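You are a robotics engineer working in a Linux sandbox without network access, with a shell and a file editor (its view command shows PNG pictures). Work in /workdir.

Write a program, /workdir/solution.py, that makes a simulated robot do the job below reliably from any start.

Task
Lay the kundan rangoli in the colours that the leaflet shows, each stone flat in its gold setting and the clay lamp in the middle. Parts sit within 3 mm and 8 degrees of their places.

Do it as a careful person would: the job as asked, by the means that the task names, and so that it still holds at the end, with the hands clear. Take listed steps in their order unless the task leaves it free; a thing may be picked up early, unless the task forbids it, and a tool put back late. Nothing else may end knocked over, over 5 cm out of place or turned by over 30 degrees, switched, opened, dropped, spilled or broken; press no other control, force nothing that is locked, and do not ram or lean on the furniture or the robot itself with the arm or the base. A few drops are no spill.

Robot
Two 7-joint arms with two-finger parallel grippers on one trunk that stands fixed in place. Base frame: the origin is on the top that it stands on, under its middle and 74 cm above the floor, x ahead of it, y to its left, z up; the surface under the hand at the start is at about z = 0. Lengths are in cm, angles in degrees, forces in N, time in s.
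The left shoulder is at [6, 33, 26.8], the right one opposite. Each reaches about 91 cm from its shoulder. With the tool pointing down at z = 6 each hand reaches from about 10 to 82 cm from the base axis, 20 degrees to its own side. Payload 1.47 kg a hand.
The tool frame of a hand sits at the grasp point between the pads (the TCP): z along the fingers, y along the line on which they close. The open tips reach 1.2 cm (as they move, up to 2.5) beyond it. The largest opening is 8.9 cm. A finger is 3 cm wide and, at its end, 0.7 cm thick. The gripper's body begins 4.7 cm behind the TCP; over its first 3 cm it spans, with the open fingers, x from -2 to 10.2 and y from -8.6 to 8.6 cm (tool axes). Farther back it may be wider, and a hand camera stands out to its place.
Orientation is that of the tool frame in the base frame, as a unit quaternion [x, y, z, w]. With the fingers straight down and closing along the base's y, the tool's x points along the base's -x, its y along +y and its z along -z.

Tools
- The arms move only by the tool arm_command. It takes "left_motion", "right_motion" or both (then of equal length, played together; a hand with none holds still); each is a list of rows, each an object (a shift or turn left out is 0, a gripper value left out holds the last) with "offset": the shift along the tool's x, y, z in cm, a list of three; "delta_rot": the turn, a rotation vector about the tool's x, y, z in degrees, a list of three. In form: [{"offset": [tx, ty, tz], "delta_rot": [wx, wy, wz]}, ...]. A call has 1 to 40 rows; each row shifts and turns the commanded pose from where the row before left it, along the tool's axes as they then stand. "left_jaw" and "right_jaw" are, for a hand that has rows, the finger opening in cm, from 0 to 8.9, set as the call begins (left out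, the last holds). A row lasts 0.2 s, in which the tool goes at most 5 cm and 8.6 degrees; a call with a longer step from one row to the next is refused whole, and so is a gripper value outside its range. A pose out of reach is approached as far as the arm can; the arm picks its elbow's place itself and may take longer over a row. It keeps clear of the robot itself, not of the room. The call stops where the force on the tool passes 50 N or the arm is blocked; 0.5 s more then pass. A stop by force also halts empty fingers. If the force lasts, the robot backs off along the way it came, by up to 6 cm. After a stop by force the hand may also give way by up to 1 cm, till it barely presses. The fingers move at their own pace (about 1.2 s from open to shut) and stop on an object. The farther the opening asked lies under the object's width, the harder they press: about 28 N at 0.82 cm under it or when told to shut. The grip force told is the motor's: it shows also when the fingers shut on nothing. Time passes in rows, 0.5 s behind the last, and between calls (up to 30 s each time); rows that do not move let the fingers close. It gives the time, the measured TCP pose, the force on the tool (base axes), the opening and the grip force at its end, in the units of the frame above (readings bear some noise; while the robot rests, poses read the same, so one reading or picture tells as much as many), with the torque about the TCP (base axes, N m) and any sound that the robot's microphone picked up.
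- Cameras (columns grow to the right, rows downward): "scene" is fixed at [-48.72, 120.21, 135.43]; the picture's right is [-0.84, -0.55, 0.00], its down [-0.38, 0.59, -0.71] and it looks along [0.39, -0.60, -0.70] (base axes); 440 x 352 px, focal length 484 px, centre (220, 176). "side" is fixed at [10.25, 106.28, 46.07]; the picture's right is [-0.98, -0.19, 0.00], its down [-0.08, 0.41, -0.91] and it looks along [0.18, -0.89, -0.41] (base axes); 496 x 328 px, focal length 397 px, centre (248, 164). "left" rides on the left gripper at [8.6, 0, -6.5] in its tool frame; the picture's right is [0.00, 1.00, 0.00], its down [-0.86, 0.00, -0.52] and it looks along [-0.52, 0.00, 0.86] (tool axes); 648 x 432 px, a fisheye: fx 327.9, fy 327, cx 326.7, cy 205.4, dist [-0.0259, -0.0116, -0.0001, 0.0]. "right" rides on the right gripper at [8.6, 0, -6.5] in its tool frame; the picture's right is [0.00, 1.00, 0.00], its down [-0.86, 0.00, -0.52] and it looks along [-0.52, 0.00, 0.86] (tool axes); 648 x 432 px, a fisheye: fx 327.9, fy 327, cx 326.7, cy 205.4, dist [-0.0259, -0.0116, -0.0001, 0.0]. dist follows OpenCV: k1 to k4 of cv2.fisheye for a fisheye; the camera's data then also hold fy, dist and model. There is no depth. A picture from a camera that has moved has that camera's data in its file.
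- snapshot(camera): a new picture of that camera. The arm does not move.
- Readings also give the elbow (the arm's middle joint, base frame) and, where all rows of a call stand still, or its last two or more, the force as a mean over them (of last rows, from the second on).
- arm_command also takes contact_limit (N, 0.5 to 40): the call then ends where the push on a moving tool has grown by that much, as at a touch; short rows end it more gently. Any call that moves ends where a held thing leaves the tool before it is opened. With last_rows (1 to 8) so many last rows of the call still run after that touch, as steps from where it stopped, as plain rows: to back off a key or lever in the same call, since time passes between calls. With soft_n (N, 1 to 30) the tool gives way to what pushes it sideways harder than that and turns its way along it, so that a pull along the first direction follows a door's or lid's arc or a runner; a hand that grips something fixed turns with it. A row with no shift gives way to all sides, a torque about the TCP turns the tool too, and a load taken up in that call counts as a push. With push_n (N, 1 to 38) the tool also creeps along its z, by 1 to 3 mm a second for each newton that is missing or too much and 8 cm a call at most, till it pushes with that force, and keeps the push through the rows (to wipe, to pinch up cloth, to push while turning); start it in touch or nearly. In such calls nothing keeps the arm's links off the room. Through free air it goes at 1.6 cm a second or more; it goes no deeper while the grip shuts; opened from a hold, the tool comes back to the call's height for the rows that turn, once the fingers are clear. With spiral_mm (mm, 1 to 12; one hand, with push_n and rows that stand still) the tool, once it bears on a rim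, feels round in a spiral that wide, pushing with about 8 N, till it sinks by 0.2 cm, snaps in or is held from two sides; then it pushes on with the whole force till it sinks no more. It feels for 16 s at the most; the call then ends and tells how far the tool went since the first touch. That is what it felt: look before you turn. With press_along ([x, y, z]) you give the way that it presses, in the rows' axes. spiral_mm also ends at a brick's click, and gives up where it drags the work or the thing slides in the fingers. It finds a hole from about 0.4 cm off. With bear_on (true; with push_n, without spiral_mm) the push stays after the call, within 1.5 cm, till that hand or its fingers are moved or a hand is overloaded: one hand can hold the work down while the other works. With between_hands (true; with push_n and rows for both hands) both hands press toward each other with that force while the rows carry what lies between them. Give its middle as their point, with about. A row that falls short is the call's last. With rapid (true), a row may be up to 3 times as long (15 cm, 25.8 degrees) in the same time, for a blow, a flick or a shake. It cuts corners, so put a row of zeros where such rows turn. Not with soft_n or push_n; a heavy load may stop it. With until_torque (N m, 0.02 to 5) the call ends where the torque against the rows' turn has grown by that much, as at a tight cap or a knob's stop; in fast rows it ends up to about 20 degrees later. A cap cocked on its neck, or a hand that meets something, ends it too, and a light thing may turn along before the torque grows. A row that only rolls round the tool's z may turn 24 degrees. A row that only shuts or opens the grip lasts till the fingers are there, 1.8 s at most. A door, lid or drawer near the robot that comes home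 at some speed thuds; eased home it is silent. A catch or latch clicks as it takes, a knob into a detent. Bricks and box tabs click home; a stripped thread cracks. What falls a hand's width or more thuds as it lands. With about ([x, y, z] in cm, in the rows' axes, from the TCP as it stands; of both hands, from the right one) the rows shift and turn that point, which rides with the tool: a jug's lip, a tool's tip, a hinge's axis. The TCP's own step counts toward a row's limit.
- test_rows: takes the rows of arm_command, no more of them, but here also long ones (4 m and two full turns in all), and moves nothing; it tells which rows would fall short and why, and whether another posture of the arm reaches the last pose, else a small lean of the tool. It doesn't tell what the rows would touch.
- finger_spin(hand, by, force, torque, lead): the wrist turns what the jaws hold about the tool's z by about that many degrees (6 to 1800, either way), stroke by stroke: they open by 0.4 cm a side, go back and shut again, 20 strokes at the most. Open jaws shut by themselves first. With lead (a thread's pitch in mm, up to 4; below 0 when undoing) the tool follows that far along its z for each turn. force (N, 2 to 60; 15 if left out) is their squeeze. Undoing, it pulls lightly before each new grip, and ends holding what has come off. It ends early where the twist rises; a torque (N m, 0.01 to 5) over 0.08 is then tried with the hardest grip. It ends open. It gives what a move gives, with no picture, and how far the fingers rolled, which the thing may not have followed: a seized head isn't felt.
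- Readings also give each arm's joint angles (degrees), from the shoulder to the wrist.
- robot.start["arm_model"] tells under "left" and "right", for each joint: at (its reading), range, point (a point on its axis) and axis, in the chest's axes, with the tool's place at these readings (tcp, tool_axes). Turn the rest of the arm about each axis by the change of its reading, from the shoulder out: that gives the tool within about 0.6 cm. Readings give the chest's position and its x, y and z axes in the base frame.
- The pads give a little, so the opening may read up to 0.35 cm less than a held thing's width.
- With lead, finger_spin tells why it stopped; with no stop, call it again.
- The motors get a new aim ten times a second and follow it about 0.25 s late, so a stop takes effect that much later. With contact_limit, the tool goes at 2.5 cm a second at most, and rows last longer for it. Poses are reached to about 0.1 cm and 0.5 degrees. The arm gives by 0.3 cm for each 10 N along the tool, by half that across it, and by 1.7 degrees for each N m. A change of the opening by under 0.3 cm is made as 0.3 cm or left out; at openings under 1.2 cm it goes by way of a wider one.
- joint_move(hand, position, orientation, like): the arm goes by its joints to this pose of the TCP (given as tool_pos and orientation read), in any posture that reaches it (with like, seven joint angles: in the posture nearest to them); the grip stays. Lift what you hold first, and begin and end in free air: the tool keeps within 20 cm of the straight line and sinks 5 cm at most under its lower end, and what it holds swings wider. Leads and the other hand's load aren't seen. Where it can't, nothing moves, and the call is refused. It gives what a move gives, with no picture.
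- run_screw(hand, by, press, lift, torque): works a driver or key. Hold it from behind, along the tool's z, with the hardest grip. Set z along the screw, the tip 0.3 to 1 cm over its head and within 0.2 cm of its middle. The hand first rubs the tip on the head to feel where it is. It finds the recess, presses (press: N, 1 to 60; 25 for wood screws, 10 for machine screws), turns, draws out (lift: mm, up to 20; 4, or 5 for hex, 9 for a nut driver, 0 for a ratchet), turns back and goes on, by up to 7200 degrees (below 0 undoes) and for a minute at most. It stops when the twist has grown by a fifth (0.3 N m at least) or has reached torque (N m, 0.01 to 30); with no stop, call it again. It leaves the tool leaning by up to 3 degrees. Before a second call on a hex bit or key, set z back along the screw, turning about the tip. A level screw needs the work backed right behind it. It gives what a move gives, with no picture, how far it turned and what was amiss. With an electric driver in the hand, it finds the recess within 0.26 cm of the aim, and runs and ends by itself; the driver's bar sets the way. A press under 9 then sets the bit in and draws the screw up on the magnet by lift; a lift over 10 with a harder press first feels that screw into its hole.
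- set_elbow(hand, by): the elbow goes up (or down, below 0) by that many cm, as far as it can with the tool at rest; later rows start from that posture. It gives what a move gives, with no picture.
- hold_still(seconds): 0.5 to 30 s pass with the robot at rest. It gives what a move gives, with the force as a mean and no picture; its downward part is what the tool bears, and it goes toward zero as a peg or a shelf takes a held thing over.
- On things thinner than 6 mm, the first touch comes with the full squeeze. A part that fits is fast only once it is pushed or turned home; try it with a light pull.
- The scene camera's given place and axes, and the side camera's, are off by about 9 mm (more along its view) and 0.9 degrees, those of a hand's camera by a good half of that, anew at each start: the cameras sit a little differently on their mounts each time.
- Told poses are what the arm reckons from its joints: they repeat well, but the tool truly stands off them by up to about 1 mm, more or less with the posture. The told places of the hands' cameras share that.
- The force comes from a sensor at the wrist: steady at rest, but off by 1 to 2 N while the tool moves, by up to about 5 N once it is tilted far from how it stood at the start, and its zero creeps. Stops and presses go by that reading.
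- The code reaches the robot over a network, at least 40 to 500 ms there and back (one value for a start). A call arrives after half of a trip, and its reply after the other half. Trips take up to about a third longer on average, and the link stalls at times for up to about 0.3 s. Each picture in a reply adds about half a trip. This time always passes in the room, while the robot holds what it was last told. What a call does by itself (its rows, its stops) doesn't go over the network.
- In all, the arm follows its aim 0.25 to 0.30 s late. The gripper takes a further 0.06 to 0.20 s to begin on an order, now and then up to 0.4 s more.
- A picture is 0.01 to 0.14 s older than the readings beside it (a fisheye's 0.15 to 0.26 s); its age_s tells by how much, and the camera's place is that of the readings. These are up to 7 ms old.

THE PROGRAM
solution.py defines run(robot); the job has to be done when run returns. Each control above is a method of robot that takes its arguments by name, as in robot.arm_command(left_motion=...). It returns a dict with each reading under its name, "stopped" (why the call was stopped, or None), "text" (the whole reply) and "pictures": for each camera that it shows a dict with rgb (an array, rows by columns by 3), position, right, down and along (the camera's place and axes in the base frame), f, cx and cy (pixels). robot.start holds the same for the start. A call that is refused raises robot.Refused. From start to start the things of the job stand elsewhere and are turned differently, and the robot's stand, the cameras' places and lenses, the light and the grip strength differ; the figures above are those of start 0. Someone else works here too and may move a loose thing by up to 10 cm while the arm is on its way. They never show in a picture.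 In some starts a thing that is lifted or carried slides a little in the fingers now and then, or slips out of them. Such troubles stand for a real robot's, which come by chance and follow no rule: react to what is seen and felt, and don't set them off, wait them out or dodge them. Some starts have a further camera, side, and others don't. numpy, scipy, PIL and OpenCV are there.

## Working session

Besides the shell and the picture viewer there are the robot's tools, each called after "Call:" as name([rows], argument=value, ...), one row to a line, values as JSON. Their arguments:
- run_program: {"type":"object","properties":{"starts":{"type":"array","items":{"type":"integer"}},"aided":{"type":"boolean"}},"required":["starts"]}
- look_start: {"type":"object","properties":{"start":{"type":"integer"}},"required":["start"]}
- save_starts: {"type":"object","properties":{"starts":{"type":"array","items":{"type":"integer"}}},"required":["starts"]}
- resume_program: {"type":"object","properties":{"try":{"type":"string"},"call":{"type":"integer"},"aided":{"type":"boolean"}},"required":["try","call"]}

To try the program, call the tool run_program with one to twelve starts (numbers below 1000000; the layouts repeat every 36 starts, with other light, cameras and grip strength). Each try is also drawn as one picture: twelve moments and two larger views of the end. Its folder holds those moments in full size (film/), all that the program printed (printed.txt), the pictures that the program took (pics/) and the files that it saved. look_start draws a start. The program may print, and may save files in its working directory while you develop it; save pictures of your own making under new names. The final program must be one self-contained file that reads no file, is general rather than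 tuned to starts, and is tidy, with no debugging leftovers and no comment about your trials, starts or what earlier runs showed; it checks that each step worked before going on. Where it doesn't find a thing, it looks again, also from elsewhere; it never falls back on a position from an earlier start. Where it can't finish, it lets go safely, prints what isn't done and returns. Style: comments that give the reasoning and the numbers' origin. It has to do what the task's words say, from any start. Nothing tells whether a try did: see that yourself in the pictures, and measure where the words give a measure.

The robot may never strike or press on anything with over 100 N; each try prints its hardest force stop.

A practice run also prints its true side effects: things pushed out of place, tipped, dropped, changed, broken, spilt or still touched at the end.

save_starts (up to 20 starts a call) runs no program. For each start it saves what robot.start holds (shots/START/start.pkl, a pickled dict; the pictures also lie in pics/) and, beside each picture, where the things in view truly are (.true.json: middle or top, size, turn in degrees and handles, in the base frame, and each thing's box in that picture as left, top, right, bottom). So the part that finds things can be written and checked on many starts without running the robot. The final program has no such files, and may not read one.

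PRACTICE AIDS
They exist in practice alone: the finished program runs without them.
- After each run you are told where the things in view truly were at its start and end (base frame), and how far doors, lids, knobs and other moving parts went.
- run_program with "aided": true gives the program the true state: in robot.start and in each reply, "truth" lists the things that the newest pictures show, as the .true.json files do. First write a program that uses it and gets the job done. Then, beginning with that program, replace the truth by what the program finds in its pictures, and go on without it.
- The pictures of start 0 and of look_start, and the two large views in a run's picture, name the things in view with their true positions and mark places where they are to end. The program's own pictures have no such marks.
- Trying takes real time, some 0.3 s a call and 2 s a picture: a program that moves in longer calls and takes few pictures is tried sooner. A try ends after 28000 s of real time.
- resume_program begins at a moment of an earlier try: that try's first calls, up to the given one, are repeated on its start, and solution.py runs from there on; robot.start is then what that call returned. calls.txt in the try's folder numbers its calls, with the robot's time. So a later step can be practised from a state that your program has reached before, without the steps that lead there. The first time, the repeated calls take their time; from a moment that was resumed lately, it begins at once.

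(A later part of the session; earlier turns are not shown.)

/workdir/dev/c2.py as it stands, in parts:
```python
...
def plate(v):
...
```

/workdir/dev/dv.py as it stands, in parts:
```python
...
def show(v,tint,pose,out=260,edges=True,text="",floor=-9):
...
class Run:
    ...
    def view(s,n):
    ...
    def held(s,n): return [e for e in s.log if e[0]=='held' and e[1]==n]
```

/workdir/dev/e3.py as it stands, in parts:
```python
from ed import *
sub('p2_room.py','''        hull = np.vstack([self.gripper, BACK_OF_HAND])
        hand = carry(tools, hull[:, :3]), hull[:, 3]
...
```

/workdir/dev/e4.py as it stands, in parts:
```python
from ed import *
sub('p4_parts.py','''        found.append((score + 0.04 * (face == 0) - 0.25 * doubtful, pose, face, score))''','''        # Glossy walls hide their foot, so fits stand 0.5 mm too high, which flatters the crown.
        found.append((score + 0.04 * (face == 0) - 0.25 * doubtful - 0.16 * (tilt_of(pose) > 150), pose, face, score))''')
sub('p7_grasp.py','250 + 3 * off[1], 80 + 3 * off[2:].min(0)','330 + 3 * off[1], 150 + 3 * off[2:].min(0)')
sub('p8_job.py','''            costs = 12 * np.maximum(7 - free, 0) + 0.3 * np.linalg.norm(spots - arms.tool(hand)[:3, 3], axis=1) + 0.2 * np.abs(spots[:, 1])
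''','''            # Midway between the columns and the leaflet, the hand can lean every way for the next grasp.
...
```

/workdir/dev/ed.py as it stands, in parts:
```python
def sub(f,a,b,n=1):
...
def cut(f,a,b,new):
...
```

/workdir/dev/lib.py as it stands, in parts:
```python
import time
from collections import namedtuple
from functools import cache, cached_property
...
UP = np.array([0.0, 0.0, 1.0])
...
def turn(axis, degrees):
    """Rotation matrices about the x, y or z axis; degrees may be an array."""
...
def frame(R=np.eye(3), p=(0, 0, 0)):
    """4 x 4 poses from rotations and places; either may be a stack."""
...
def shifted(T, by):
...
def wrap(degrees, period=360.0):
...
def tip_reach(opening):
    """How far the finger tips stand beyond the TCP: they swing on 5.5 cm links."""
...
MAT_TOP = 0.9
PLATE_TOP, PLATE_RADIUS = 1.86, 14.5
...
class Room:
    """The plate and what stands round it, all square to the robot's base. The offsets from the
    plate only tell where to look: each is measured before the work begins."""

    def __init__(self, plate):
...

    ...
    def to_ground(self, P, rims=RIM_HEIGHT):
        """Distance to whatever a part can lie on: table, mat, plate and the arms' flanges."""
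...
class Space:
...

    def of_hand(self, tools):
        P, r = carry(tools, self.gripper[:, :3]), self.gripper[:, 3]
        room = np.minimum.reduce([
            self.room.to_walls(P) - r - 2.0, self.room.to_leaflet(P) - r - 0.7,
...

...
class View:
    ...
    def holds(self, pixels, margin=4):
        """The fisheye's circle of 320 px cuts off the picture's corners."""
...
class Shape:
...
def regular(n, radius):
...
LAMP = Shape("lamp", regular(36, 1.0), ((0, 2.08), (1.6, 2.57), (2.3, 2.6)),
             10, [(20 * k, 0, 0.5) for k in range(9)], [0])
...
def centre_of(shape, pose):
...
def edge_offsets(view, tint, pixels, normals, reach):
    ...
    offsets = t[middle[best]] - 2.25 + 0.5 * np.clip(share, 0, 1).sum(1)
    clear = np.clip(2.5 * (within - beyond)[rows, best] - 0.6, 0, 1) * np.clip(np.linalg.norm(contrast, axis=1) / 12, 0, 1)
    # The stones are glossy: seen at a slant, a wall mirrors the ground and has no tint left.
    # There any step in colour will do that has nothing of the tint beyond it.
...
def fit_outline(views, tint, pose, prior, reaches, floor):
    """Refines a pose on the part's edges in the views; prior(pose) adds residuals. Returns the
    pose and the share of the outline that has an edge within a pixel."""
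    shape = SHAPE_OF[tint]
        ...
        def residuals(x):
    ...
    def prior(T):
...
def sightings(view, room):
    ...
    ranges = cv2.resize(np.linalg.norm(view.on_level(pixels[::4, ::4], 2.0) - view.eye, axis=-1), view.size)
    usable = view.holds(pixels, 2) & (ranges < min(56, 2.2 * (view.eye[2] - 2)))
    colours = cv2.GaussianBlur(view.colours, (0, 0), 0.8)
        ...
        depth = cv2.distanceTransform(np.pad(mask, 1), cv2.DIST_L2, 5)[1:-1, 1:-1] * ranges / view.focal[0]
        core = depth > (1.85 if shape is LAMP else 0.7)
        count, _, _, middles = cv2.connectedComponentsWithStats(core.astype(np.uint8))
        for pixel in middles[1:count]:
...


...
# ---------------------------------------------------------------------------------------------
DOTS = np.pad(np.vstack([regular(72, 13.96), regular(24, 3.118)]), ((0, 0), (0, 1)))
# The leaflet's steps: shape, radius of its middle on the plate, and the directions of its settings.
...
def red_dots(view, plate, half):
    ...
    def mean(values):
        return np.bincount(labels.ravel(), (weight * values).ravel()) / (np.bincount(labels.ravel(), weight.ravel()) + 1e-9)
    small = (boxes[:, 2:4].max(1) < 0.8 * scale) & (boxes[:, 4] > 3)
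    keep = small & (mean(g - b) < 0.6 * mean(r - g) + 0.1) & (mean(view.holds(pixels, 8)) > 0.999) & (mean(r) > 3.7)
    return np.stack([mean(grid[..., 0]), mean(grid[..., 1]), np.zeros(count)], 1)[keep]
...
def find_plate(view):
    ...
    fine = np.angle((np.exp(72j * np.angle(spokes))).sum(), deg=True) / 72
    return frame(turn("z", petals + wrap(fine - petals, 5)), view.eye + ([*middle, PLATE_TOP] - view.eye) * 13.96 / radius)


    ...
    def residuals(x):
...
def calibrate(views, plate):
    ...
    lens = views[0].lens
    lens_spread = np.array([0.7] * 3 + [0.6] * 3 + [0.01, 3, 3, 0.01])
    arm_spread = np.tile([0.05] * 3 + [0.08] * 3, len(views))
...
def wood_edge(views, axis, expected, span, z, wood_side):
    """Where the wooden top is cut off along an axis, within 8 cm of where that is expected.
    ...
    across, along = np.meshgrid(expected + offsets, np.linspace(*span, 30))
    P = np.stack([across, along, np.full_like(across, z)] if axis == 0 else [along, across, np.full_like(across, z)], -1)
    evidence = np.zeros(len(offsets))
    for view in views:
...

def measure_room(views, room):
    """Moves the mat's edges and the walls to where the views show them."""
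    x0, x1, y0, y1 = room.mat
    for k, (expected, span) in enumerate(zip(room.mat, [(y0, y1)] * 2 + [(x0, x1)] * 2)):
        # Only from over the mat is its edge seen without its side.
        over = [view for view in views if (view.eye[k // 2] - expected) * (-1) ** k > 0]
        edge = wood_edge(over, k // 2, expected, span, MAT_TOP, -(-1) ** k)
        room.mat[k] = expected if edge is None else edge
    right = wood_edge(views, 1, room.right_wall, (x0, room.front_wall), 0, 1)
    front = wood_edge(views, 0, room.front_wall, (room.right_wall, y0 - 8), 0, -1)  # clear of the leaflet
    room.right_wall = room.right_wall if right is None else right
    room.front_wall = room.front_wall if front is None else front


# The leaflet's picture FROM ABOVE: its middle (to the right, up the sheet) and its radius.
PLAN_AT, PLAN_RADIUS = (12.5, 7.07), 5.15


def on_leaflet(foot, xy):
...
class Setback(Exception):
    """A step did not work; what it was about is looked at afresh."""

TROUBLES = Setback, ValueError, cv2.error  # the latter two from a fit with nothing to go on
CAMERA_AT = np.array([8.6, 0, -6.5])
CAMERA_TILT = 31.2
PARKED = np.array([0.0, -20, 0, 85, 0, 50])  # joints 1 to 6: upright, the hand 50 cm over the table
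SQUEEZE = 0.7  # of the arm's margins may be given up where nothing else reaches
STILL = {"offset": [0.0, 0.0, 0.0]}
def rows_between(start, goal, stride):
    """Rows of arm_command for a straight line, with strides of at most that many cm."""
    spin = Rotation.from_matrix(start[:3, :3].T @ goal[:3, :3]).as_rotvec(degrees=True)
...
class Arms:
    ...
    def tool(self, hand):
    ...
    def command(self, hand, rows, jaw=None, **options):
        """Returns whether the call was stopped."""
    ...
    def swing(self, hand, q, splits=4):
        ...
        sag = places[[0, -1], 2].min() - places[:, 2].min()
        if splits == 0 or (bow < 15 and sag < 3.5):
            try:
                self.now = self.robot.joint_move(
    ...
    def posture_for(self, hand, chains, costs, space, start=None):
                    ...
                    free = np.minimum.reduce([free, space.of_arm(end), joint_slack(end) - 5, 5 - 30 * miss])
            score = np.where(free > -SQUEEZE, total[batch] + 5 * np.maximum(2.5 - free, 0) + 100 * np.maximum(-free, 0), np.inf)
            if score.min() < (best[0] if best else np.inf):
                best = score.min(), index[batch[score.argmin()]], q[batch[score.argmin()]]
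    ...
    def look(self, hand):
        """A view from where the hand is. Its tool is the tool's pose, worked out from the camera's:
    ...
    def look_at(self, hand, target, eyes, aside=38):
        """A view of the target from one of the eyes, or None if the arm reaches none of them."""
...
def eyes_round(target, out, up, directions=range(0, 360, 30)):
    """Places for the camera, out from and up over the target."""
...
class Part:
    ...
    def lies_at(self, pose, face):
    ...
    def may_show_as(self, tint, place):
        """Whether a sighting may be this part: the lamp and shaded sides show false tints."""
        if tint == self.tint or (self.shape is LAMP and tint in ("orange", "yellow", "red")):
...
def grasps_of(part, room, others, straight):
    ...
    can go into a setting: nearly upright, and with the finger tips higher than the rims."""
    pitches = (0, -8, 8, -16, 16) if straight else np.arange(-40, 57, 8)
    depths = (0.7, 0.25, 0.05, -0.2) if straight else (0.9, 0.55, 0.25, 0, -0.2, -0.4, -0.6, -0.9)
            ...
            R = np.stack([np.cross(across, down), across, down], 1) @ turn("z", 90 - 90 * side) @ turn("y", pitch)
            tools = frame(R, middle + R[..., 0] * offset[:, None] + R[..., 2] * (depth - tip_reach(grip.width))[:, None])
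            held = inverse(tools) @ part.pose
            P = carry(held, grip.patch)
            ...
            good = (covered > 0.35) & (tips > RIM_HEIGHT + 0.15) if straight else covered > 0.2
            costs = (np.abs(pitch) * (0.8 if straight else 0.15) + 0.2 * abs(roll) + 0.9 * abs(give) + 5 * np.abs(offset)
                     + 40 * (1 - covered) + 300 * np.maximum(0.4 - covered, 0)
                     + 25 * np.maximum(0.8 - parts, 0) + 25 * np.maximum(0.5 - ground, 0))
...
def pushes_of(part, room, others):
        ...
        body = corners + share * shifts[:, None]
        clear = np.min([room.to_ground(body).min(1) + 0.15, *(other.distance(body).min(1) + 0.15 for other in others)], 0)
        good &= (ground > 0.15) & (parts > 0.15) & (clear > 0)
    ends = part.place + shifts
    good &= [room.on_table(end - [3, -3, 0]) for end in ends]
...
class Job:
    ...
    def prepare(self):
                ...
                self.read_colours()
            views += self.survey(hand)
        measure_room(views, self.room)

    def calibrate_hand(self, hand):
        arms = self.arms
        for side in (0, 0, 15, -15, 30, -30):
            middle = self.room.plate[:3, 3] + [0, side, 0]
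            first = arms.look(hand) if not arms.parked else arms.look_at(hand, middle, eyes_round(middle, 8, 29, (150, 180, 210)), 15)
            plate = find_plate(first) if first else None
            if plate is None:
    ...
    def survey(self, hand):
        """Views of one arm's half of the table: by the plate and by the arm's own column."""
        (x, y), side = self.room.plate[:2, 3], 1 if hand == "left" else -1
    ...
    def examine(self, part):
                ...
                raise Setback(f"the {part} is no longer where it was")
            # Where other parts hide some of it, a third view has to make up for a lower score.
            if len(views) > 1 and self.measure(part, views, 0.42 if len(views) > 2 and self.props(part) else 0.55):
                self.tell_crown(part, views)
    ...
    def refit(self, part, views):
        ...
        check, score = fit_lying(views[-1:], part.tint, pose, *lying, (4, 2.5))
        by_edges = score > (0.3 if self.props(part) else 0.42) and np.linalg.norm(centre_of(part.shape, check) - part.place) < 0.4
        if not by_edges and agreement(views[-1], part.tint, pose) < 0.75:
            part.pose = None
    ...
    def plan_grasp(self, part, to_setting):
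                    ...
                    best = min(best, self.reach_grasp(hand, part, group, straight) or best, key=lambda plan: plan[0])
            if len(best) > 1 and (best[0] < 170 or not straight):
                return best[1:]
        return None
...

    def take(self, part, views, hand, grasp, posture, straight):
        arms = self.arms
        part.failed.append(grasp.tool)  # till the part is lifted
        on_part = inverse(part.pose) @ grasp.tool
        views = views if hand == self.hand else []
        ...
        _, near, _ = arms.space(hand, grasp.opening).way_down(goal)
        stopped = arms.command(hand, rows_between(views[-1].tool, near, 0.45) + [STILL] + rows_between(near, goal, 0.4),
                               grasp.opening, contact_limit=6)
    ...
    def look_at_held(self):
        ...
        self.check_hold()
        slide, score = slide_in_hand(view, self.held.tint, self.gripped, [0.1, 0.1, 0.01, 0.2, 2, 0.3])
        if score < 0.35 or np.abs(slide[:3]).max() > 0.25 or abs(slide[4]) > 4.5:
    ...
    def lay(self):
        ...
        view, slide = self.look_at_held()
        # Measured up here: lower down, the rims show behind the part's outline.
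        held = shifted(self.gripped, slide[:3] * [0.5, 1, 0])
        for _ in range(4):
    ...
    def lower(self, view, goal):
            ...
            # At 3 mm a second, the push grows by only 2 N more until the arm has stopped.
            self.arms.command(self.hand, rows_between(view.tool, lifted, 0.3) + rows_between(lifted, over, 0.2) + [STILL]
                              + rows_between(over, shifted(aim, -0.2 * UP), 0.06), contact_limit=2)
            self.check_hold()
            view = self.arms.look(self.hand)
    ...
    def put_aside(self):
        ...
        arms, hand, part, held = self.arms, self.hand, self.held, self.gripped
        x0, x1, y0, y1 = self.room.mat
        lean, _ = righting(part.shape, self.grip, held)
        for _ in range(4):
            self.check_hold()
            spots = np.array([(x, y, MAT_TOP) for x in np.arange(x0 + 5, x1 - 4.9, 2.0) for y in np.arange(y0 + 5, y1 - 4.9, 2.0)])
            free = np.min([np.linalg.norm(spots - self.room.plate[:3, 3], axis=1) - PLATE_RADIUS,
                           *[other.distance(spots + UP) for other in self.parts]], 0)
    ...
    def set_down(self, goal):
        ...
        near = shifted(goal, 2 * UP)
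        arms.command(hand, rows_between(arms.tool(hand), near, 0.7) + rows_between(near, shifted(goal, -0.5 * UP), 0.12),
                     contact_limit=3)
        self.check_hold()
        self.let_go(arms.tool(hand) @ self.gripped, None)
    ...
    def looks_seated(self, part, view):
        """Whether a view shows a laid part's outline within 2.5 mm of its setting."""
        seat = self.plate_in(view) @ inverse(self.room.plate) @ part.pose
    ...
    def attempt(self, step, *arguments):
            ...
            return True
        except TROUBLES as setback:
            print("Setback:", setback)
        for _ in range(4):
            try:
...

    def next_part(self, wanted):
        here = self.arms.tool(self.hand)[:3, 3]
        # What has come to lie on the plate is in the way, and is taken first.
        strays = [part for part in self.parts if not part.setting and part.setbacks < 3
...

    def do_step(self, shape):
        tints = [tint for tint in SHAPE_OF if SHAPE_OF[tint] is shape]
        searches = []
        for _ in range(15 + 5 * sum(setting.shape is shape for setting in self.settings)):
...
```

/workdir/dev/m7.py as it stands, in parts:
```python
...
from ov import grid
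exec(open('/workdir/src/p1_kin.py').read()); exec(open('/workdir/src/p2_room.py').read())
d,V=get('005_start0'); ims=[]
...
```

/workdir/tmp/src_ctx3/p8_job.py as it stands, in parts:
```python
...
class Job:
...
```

```bash
cd /workdir/dev && cp lib.py /workdir/tmp/lib_before_tidy.py && cat > e1.py <<'EOF'
from ed import *
sub('p1_kin.py','import time\n','''"""Lays the kundan rangoli.

First both hand cameras are calibrated on the plate's dots, each setting's colour is read off the
leaflet, and the table is looked over. Then, in the leaflet's order (lamp, drops, diamonds,
octagons), each part is measured from close by, taken by two parallel walls, lined up over its
setting in a picture that shows both, and lowered till it touches the plate. A part that lies
askew or is hard to get at is first put down on the open mat. Each step is checked by sight, by
touch or by the fingers' opening; after a setback, the part is looked for and taken anew.

Lengths are in cm, angles in degrees, forces in N. Poses are 4 x 4 matrices, in the base frame
unless said otherwise. Costs only rank choices; one unit is about one degree of needless lean.
"""
import time
''')
# --- room
sub('p2_room.py','''The offsets from the
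    plate only tell where to look: each is measured before the work begins."""''','''The offsets from the
    plate tell where to look, and what to keep clear of until measure_room and read_leaflet have
    found where things are."""''')
sub('p2_room.py','''    def of_hand(self, tools):
''','''    def of_hand(self, tools):
        """The margins go by how well each thing is known: the walls to 1 cm, the leaflet to 3 mm."""
''')
# --- parts
sub('p4_parts.py','''    clear = np.clip(2.5 * (within - beyond)[rows, best] - 0.6, 0, 1) * np.clip(np.linalg.norm(contrast, axis=1) / 12, 0, 1)
''','''    # An edge is fully clear if the likeness falls by two thirds, and the contrast is 12 grey levels.
    clear = (np.clip(2.5 * (within - beyond)[rows, best] - 0.6, 0, 1)
             * np.clip(np.linalg.norm(contrast, axis=1) / 12, 0, 1))
''')
sub('p4_parts.py','''        core = depth > (1.85 if shape is LAMP else 0.7)
''','''        # A stone's patch is at least 2 cm across; only the lamp's can hold a disc of 3.7 cm.
        core = depth > (1.85 if shape is LAMP else 0.7)
''')
sub('p4_parts.py','''    usable = view.holds(pixels, 2) &''','''    # Beyond 56 cm a stone is under 15 px wide; seen flatter than 27 degrees, its place is unsure.
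    usable = view.holds(pixels, 2) &''')
sub('p4_parts.py','''    """Refines a pose on the part's edges in the views; prior(pose) adds residuals. Returns the
    pose and the share of the outline that has an edge within a pixel."""''','''    """Refines a pose on the part's edges in the views, looked for within each of the reaches (px)
    in turn; prior(pose) adds residuals. Returns the pose and its score: the share of the outline
    that has an edge within a pixel."""''')
# --- plate
sub('p5_plate.py','''        return np.bincount(labels.ravel(), (weight * values).ravel()) / (np.bincount(labels.ravel(), weight.ravel()) + 1e-9)
    small = (boxes[:, 2:4].max(1) < 0.8 * scale) & (boxes[:, 4] > 3)
''','''        sums = [np.bincount(labels.ravel(), w.ravel()) for w in (weight * values, weight)]
        return sums[0] / (sums[1] + 1e-9)
    # A dot is under 8 mm wide, red rather than gold, wholly in the picture, and not in the dark.
    small = (boxes[:, 2:4].max(1) < 0.8 * scale) & (boxes[:, 4] > 3)
''')
sub('p5_plate.py','''    return frame(turn("z", petals + wrap(fine - petals, 5)), view.eye + ([*middle, PLATE_TOP] - view.eye) * 13.96 / radius)
''','''    place = view.eye + ([*middle, PLATE_TOP] - view.eye) * DOT_RING / radius
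    return frame(turn("z", petals + wrap(fine - petals, 5)), place)
''')
sub('p5_plate.py','''DOTS = np.pad(np.vstack([regular(72, 13.96), regular''','''DOT_RING = 13.96  # the outer ring's radius; like all radii here, from the calibrated cameras
DOTS = np.pad(np.vstack([regular(72, DOT_RING), regular''')
sub('p5_plate.py','''    P = np.stack([across, along, np.full_like(across, z)] if axis == 0 else [along, across, np.full_like(across, z)], -1)
''','''    P = np.stack([*((across, along) if axis == 0 else (along, across)), np.full_like(across, z)], -1)
''')
cut('p5_plate.py','def measure_room','# The leaflet\'s picture FROM ABOVE','''def measure_room(views, room):
    """Moves the mat's edges and the walls to where the views show them, and tells whether all of
    the mat's edges show. Where no wall shows, the arms keep out all the same."""
    x0, x1, y0, y1 = room.mat
    edges = []
    for k, (expected, span) in enumerate(zip(room.mat, [(y0, y1)] * 2 + [(x0, x1)] * 2)):
        # Only from over the mat is its edge seen without its side.
        over = [view for view in views if (view.eye[k // 2] - expected) * (-1) ** k > 0]
        edges.append(wood_edge(over, k // 2, expected, span, MAT_TOP, -(-1) ** k))
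    right = wood_edge(views, 1, room.right_wall, (x0, room.front_wall), 0, 1)
    front = wood_edge(views, 0, room.front_wall, (room.right_wall, y0 - 8), 0, -1)  # clear of the leaflet
    *room.mat, room.right_wall, room.front_wall = (
        old if new is None else new
        for old, new in zip([*room.mat, room.right_wall, room.front_wall], [*edges, right, front]))
    return None not in edges


''')
sub('p5_plate.py','''    lens_spread = np.array''','''    # How far the mount and the lens may be off, and the arm from its told pose, by the robot's data.
    lens_spread = np.array''')
# --- arms
sub('p6_arms.py','''TROUBLES = Setback, ValueError, cv2.error  # the latter two from a fit with nothing to go on''','''TROUBLES = Setback, ValueError, IndexError, cv2.error  # the others from a fit with nothing to go on''')
sub('p6_arms.py','''CAMERA_AT = np.array([8.6, 0, -6.5])
CAMERA_TILT = 31.2
''','''CAMERA_AT, CAMERA_TILT = np.array([8.6, 0, -6.5]), 31.2  # in the tool's frame, by the robot's data
''')
sub('p6_arms.py','''            score = np.where(free > -SQUEEZE, total[batch] + 5 * np.maximum(2.5 - free, 0) + 100 * np.maximum(-free, 0), np.inf)
''','''            tightness = 5 * np.maximum(2.5 - free, 0) + 100 * np.maximum(-free, 0)
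            score = np.where(free > -SQUEEZE, total[batch] + tightness, np.inf)
''')
sub('p6_arms.py','''        if splits == 0 or (bow < 15 and sag < 3.5):
''','''        if splits == 0 or (bow < 15 and sag < 3.5):  # joint_move allows 20 and 5
''')
sub('p6_arms.py','''    """Rows of arm_command for a straight line, with strides of at most that many cm."""''','''    """Rows of arm_command for a straight line, with strides of at most that many cm. A row may
    turn by 8.6 degrees, and 32 rows leave room for some more in a call of 40."""''')
# --- grasps
sub('p7_grasp.py','''            tools = frame(R, middle + R[..., 0] * offset[:, None] + R[..., 2] * (depth - tip_reach(grip.width))[:, None])
''','''            ahead = depth - tip_reach(grip.width)
            tools = frame(R, middle + R[..., 0] * offset[:, None] + R[..., 2] * ahead[:, None])
''')
sub('p7_grasp.py','''            costs = (np.abs(pitch) * (0.8 if straight else 0.15) + 0.2 * abs(roll) + 0.9 * abs(give) + 5 * np.abs(offset)
                     + 40 * (1 - covered) + 300''','''            # Best is an upright hand that covers the patch, with 8 mm to other parts and 5 to the ground.
            costs = (np.abs(pitch) * (0.8 if straight else 0.15) + 0.2 * abs(roll) + 0.9 * abs(give)
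                     + 5 * np.abs(offset) + 40 * (1 - covered) + 300''')
sub('p7_grasp.py','''    pitches = (0, -8, 8''','''    # The hand's lean, and how far the finger tips reach beyond the patch's middle.
    pitches = (0, -8, 8''')
sub('p7_grasp.py','''        clear = np.min([room.to_ground(body).min(1) + 0.15, *(other.distance(body).min(1) + 0.15 for other in others)], 0)
        good &= (ground > 0.15) & (parts > 0.15) & (clear > 0)
''','''        clear = np.min([room.to_ground(body), *(other.distance(body) for other in others)], (0, 2))
        good &= (ground > 0.15) & (parts > 0.15) & (clear > -0.15)
''')
sub('p7_grasp.py','''        """Whether a sighting may be this part: the lamp and shaded sides show false tints."""''','''        """Whether a sighting may be this part. Two parts' middles are about 2.8 cm apart or more;
        the lamp and shaded sides show false tints."""''')
# --- job
sub('p8_job.py','''            views += self.survey(hand)
        measure_room(views, self.room)
''','''            views += self.survey(hand)
        for corner in product(self.room.mat[:2], self.room.mat[2:]):
            if measure_room(views, self.room):
                return
            views += filter(None, [self.look_down(corner, 27)])
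        raise Setback("the mat's edges do not show")
''')
sub('p8_job.py','''    def calibrate_hand(self, hand):
        arms = self.arms
''','''    def calibrate_hand(self, hand):
        """Finds the plate, ahead or else to a side, and views it from five directions."""
        arms = self.arms
''')
sub('p8_job.py','''            first = arms.look(hand) if not arms.parked else arms.look_at(hand, middle, eyes_round(middle, 8, 29, (150, 180, 210)), 15)
''','''            eyes = eyes_round(middle, 8, 29, (150, 180, 210))  # from 30 cm, all of the plate shows
            first = arms.look_at(hand, middle, eyes, 15) if arms.parked else arms.look(hand)
''')
sub('p8_job.py','''        """Views of one arm's half of the table: by the plate and by the arm's own column."""''','''        """Views of one arm's half of the table: by the plate and by the arm's own column. From
        34 cm up, each covers about 40 by 60 cm."""''')
sub('p8_job.py','''            # Where other parts hide some of it, a third view has to make up for a lower score.
''','''            # Over half of the outline has to lie on edges. Where other parts hide some of it, a
            # third view has to make up for a lower score.
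''')
sub('p8_job.py','''        by_edges = score > (0.3 if self.props(part) else 0.42) and np.linalg.norm(centre_of(part.shape, check) - part.place) < 0.4
''','''        shift = np.linalg.norm(centre_of(part.shape, check) - part.place)
        by_edges = score > (0.3 if self.props(part) else 0.42) and shift < 0.4  # the pads leave 0.55
''')
sub('p8_job.py','''            if len(best) > 1 and (best[0] < 170 or not straight):
''','''            # A straight grasp that has failed before costs over 200; the way by the mat is better.
            if len(best) > 1 and (best[0] < 170 or not straight):
''')
sub('p8_job.py','''    def take(self, part, views, hand, grasp, posture, straight):
        arms = self.arms
''','''    def take(self, part, views, hand, grasp, posture, straight):
        """Checks from over the part that it still lies there, goes down, grips and lifts it."""
        arms = self.arms
''')
sub('p8_job.py','''        stopped = arms.command(hand, rows_between(views[-1].tool, near, 0.45)''','''        # In motion the force reads up to 2 N off, so three times that is surely a touch.
        stopped = arms.command(hand, rows_between(views[-1].tool, near, 0.45)''')
sub('p8_job.py','''        slide, score = slide_in_hand(view, self.held.tint''','''        # The pads fix the part's turn about the tool's x and z; about y it can pivot between them.
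        slide, score = slide_in_hand(view, self.held.tint''')
sub('p8_job.py','''        # Measured up here: lower down, the rims show behind the part's outline.
''','''        # Measured up here: lower down, the rims show behind the part's outline. Along x, this view
        # and those before the grasp are about equally good, so their mean is taken.
''')
sub('p8_job.py','''            self.arms.command(self.hand, rows_between(view.tool, lifted, 0.3) + rows_between(lifted, over, 0.2) + [STILL]
                              + rows_between(over, shifted(aim, -0.2 * UP), 0.06), contact_limit=2)
''','''            rows = (rows_between(view.tool, lifted, 0.3) + rows_between(lifted, over, 0.2) + [STILL]
                    + rows_between(over, shifted(aim, -0.2 * UP), 0.06))
            self.arms.command(self.hand, rows, contact_limit=2)
''')
sub('p8_job.py','''        x0, x1, y0, y1 = self.room.mat
        lean, _ = righting(part.shape, self.grip, held)
        for _ in range(4):
            self.check_hold()
            spots = np.array([(x, y, MAT_TOP) for x in np.arange(x0 + 5, x1 - 4.9, 2.0) for y in np.arange(y0 + 5, y1 - 4.9, 2.0)])
''','''        x0, x1, y0, y1 = self.room.mat
        spots = np.array(list(product(np.arange(x0 + 5, x1 - 4.9, 2), np.arange(y0 + 5, y1 - 4.9, 2), [MAT_TOP])))
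        lean, _ = righting(part.shape, self.grip, held)
        for _ in range(4):
            self.check_hold()
''')
sub('p8_job.py','''        arms.command(hand, rows_between(arms.tool(hand), near, 0.7) + rows_between(near, shifted(goal, -0.5 * UP), 0.12),
                     contact_limit=3)
''','''        rows = rows_between(arms.tool(hand), near, 0.7) + rows_between(near, shifted(goal, -0.5 * UP), 0.12)
        arms.command(hand, rows, contact_limit=3)
''')
sub('p8_job.py','''        """Whether a view shows a laid part's outline within 2.5 mm of its setting."""''','''        """Whether a view shows a laid part's outline level and within 2.5 mm and 6 degrees of its
        setting; the task allows 3 mm and 8 degrees."""''')
sub('p8_job.py','''    def next_part(self, wanted):
''','''    def next_part(self, wanted):
        """The nearest part that is surely there and on this hand's side; troublesome ones last."""
''')
sub('p8_job.py','''    def do_step(self, shape):
''','''    def do_step(self, shape):
        """Fills all settings of one shape, and searches for the parts that are missing."""
''')
sub('p8_job.py','''        except TROUBLES as setback:
            print("Not done:", setback)
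''','''        except Exception as trouble:  # whatever it is, the hands still have to let go and clear
            print("Not done:", trouble)
''')
EOF
python e1.py && rm e1.py && cd .. && ./build.sh sol && awk 'length>120{print FILENAME":"FNR": "$0}' src/*.py; python - <<'EOF'
import ast,difflib
def norm(f):
    t=ast.parse(open(f).read())
    for n in ast.walk(t):
        if isinstance(n,(ast.FunctionDef,ast.ClassDef,ast.Module)) and ast.get_docstring(n): n.body=n.body[1:]
    return ast.unparse(t).splitlines()
for l in difflib.unified_diff(norm('/workdir/tmp/lib_before_tidy.py'),norm('/workdir/solution.py'),n=0,lineterm=''):
    if l[0] in '+-': print(l[:170])
EOF
cd dev && python - <<'EOF'
from dv import *
r=Run('028_start130'); n=int([l for l in open(r.dir+'/log.txt') if '] room ' in l][0][1:5])
room=Room(r.plate); print(measure_room([r.view(k) for k in sorted(r.views) if k<=n],room),room.mat,room.right_wall,room.front_wall,r.room.mat,r.room.right_wall,r.room.front_wall)
print(measure_room([],Room(r.plate)))
e=[e for e in r.log if e[0]=='lying' and e[3]=='red'][0]; p=Part('red',e[4],0); p.lies_at(*e[5][:2]); o=Part('blue',e[4]+[6,0,0],20)
print([len(x) for x in pushes_of(p,room,[o])],[len(x) for x in pushes_of(p,room,[])])
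EOF
```

```text
--- 
+++ 
-DOTS = np.pad(np.vstack([regular(72, 13.96), regular(24, 3.118)]), ((0, 0), (0, 1)))
+DOT_RING = 13.96
+DOTS = np.pad(np.vstack([regular(72, DOT_RING), regular(24, 3.118)]), ((0, 0), (0, 1)))
-        return np.bincount(labels.ravel(), (weight * values).ravel()) / (np.bincount(labels.ravel(), weight.ravel()) + 1e-09)
+        sums = [np.bincount(labels.ravel(), w.ravel()) for w in (weight * values, weight)]
+        return sums[0] / (sums[1] + 1e-09)
-    return frame(turn('z', petals + wrap(fine - petals, 5)), view.eye + ([*middle, PLATE_TOP] - view.eye) * 13.96 / radius)
+    place = view.eye + ([*middle, PLATE_TOP] - view.eye) * DOT_RING / radius
+    return frame(turn('z', petals + wrap(fine - petals, 5)), place)
-    P = np.stack([across, along, np.full_like(across, z)] if axis == 0 else [along, across, np.full_like(across, z)], -1)
+    P = np.stack([*((across, along) if axis == 0 else (along, across)), np.full_like(across, z)], -1)
+    edges = []
-        edge = wood_edge(over, k // 2, expected, span, MAT_TOP, -(-1) ** k)
-        room.mat[k] = expected if edge is None else edge
+        edges.append(wood_edge(over, k // 2, expected, span, MAT_TOP, -(-1) ** k))
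-    room.right_wall = room.right_wall if right is None else right
-    room.front_wall = room.front_wall if front is None else front
+    *room.mat, room.right_wall, room.front_wall = (old if new is None else new for old, new in zip([*room.mat, room.right_wall, room.front_wall], [*edges, right, front])
+    return None not in edges
-TROUBLES = (Setback, ValueError, cv2.error)
-CAMERA_AT = np.array([8.6, 0, -6.5])
-CAMERA_TILT = 31.2
+TROUBLES = (Setback, ValueError, IndexError, cv2.error)
+CAMERA_AT, CAMERA_TILT = (np.array([8.6, 0, -6.5]), 31.2)
-            score = np.where(free > -SQUEEZE, total[batch] + 5 * np.maximum(2.5 - free, 0) + 100 * np.maximum(-free, 0), np.inf)
+            tightness = 5 * np.maximum(2.5 - free, 0) + 100 * np.maximum(-free, 0)
+            score = np.where(free > -SQUEEZE, total[batch] + tightness, np.inf)
-            tools = frame(R, middle + R[..., 0] * offset[:, None] + R[..., 2] * (depth - tip_reach(grip.width))[:, None])
+            ahead = depth - tip_reach(grip.width)
+            tools = frame(R, middle + R[..., 0] * offset[:, None] + R[..., 2] * ahead[:, None])
-        clear = np.min([room.to_ground(body).min(1) + 0.15, *(other.distance(body).min(1) + 0.15 for other in others)], 0)
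-        good &= (ground > 0.15) & (parts > 0.15) & (clear > 0)
+        clear = np.min([room.to_ground(body), *(other.distance(body) for other in others)], (0, 2))
+        good &= (ground > 0.15) & (parts > 0.15) & (clear > -0.15)
-        measure_room(views, self.room)
+        for corner in product(self.room.mat[:2], self.room.mat[2:]):
+            if measure_room(views, self.room):
+                return
+            views += filter(None, [self.look_down(corner, 27)])
+        raise Setback("the mat's edges do not show")
-            first = arms.look(hand) if not arms.parked else arms.look_at(hand, middle, eyes_round(middle, 8, 29, (150, 180, 210)), 15)
+            eyes = eyes_round(middle, 8, 29, (150, 180, 210))
+            first = arms.look_at(hand, middle, eyes, 15) if arms.parked else arms.look(hand)
-        by_edges = score > (0.3 if self.props(part) else 0.42) and np.linalg.norm(centre_of(part.shape, check) - part.place) < 0.4
+        shift = np.linalg.norm(centre_of(part.shape, check) - part.place)
+        by_edges = score > (0.3 if self.props(part) else 0.42) and shift < 0.4
-            self.arms.command(self.hand, rows_between(view.tool, lifted, 0.3) + rows_between(lifted, over, 0.2) + [STILL] + rows_between(over, shifted(aim, -0.2 * UP), 0
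+            rows = rows_between(view.tool, lifted, 0.3) + rows_between(lifted, over, 0.2) + [STILL] + rows_between(over, shifted(aim, -0.2 * UP), 0.06)
+            self.arms.command(self.hand, rows, contact_limit=2)
+        spots = np.array(list(product(np.arange(x0 + 5, x1 - 4.9, 2), np.arange(y0 + 5, y1 - 4.9, 2), [MAT_TOP])))
-            spots = np.array([(x, y, MAT_TOP) for x in np.arange(x0 + 5, x1 - 4.9, 2.0) for y in np.arange(y0 + 5, y1 - 4.9, 2.0)])
-        arms.command(hand, rows_between(arms.tool(hand), near, 0.7) + rows_between(near, shifted(goal, -0.5 * UP), 0.12), contact_limit=3)
+        rows = rows_between(arms.tool(hand), near, 0.7) + rows_between(near, shifted(goal, -0.5 * UP), 0.12)
+        arms.command(hand, rows, contact_limit=3)
-        except TROUBLES as setback:
-            print('Not done:', setback)
+        except Exception as trouble:
+            print('Not done:', trouble)
True [np.float64(18.98476424181516), np.float64(50.88476424181516), np.float64(-43.91645760251088), np.float64(37.98354239748912)] -72.61645760251088 74.18476424181515 [np.float64(18.9096844663863), np.float64(50.90968446638631), np.float64(-43.866658021957164), np.float64(37.93334197804283)] -72.5666580219571 74.20968446638636
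False
[93, 93, 93] [93, 93, 93]
```

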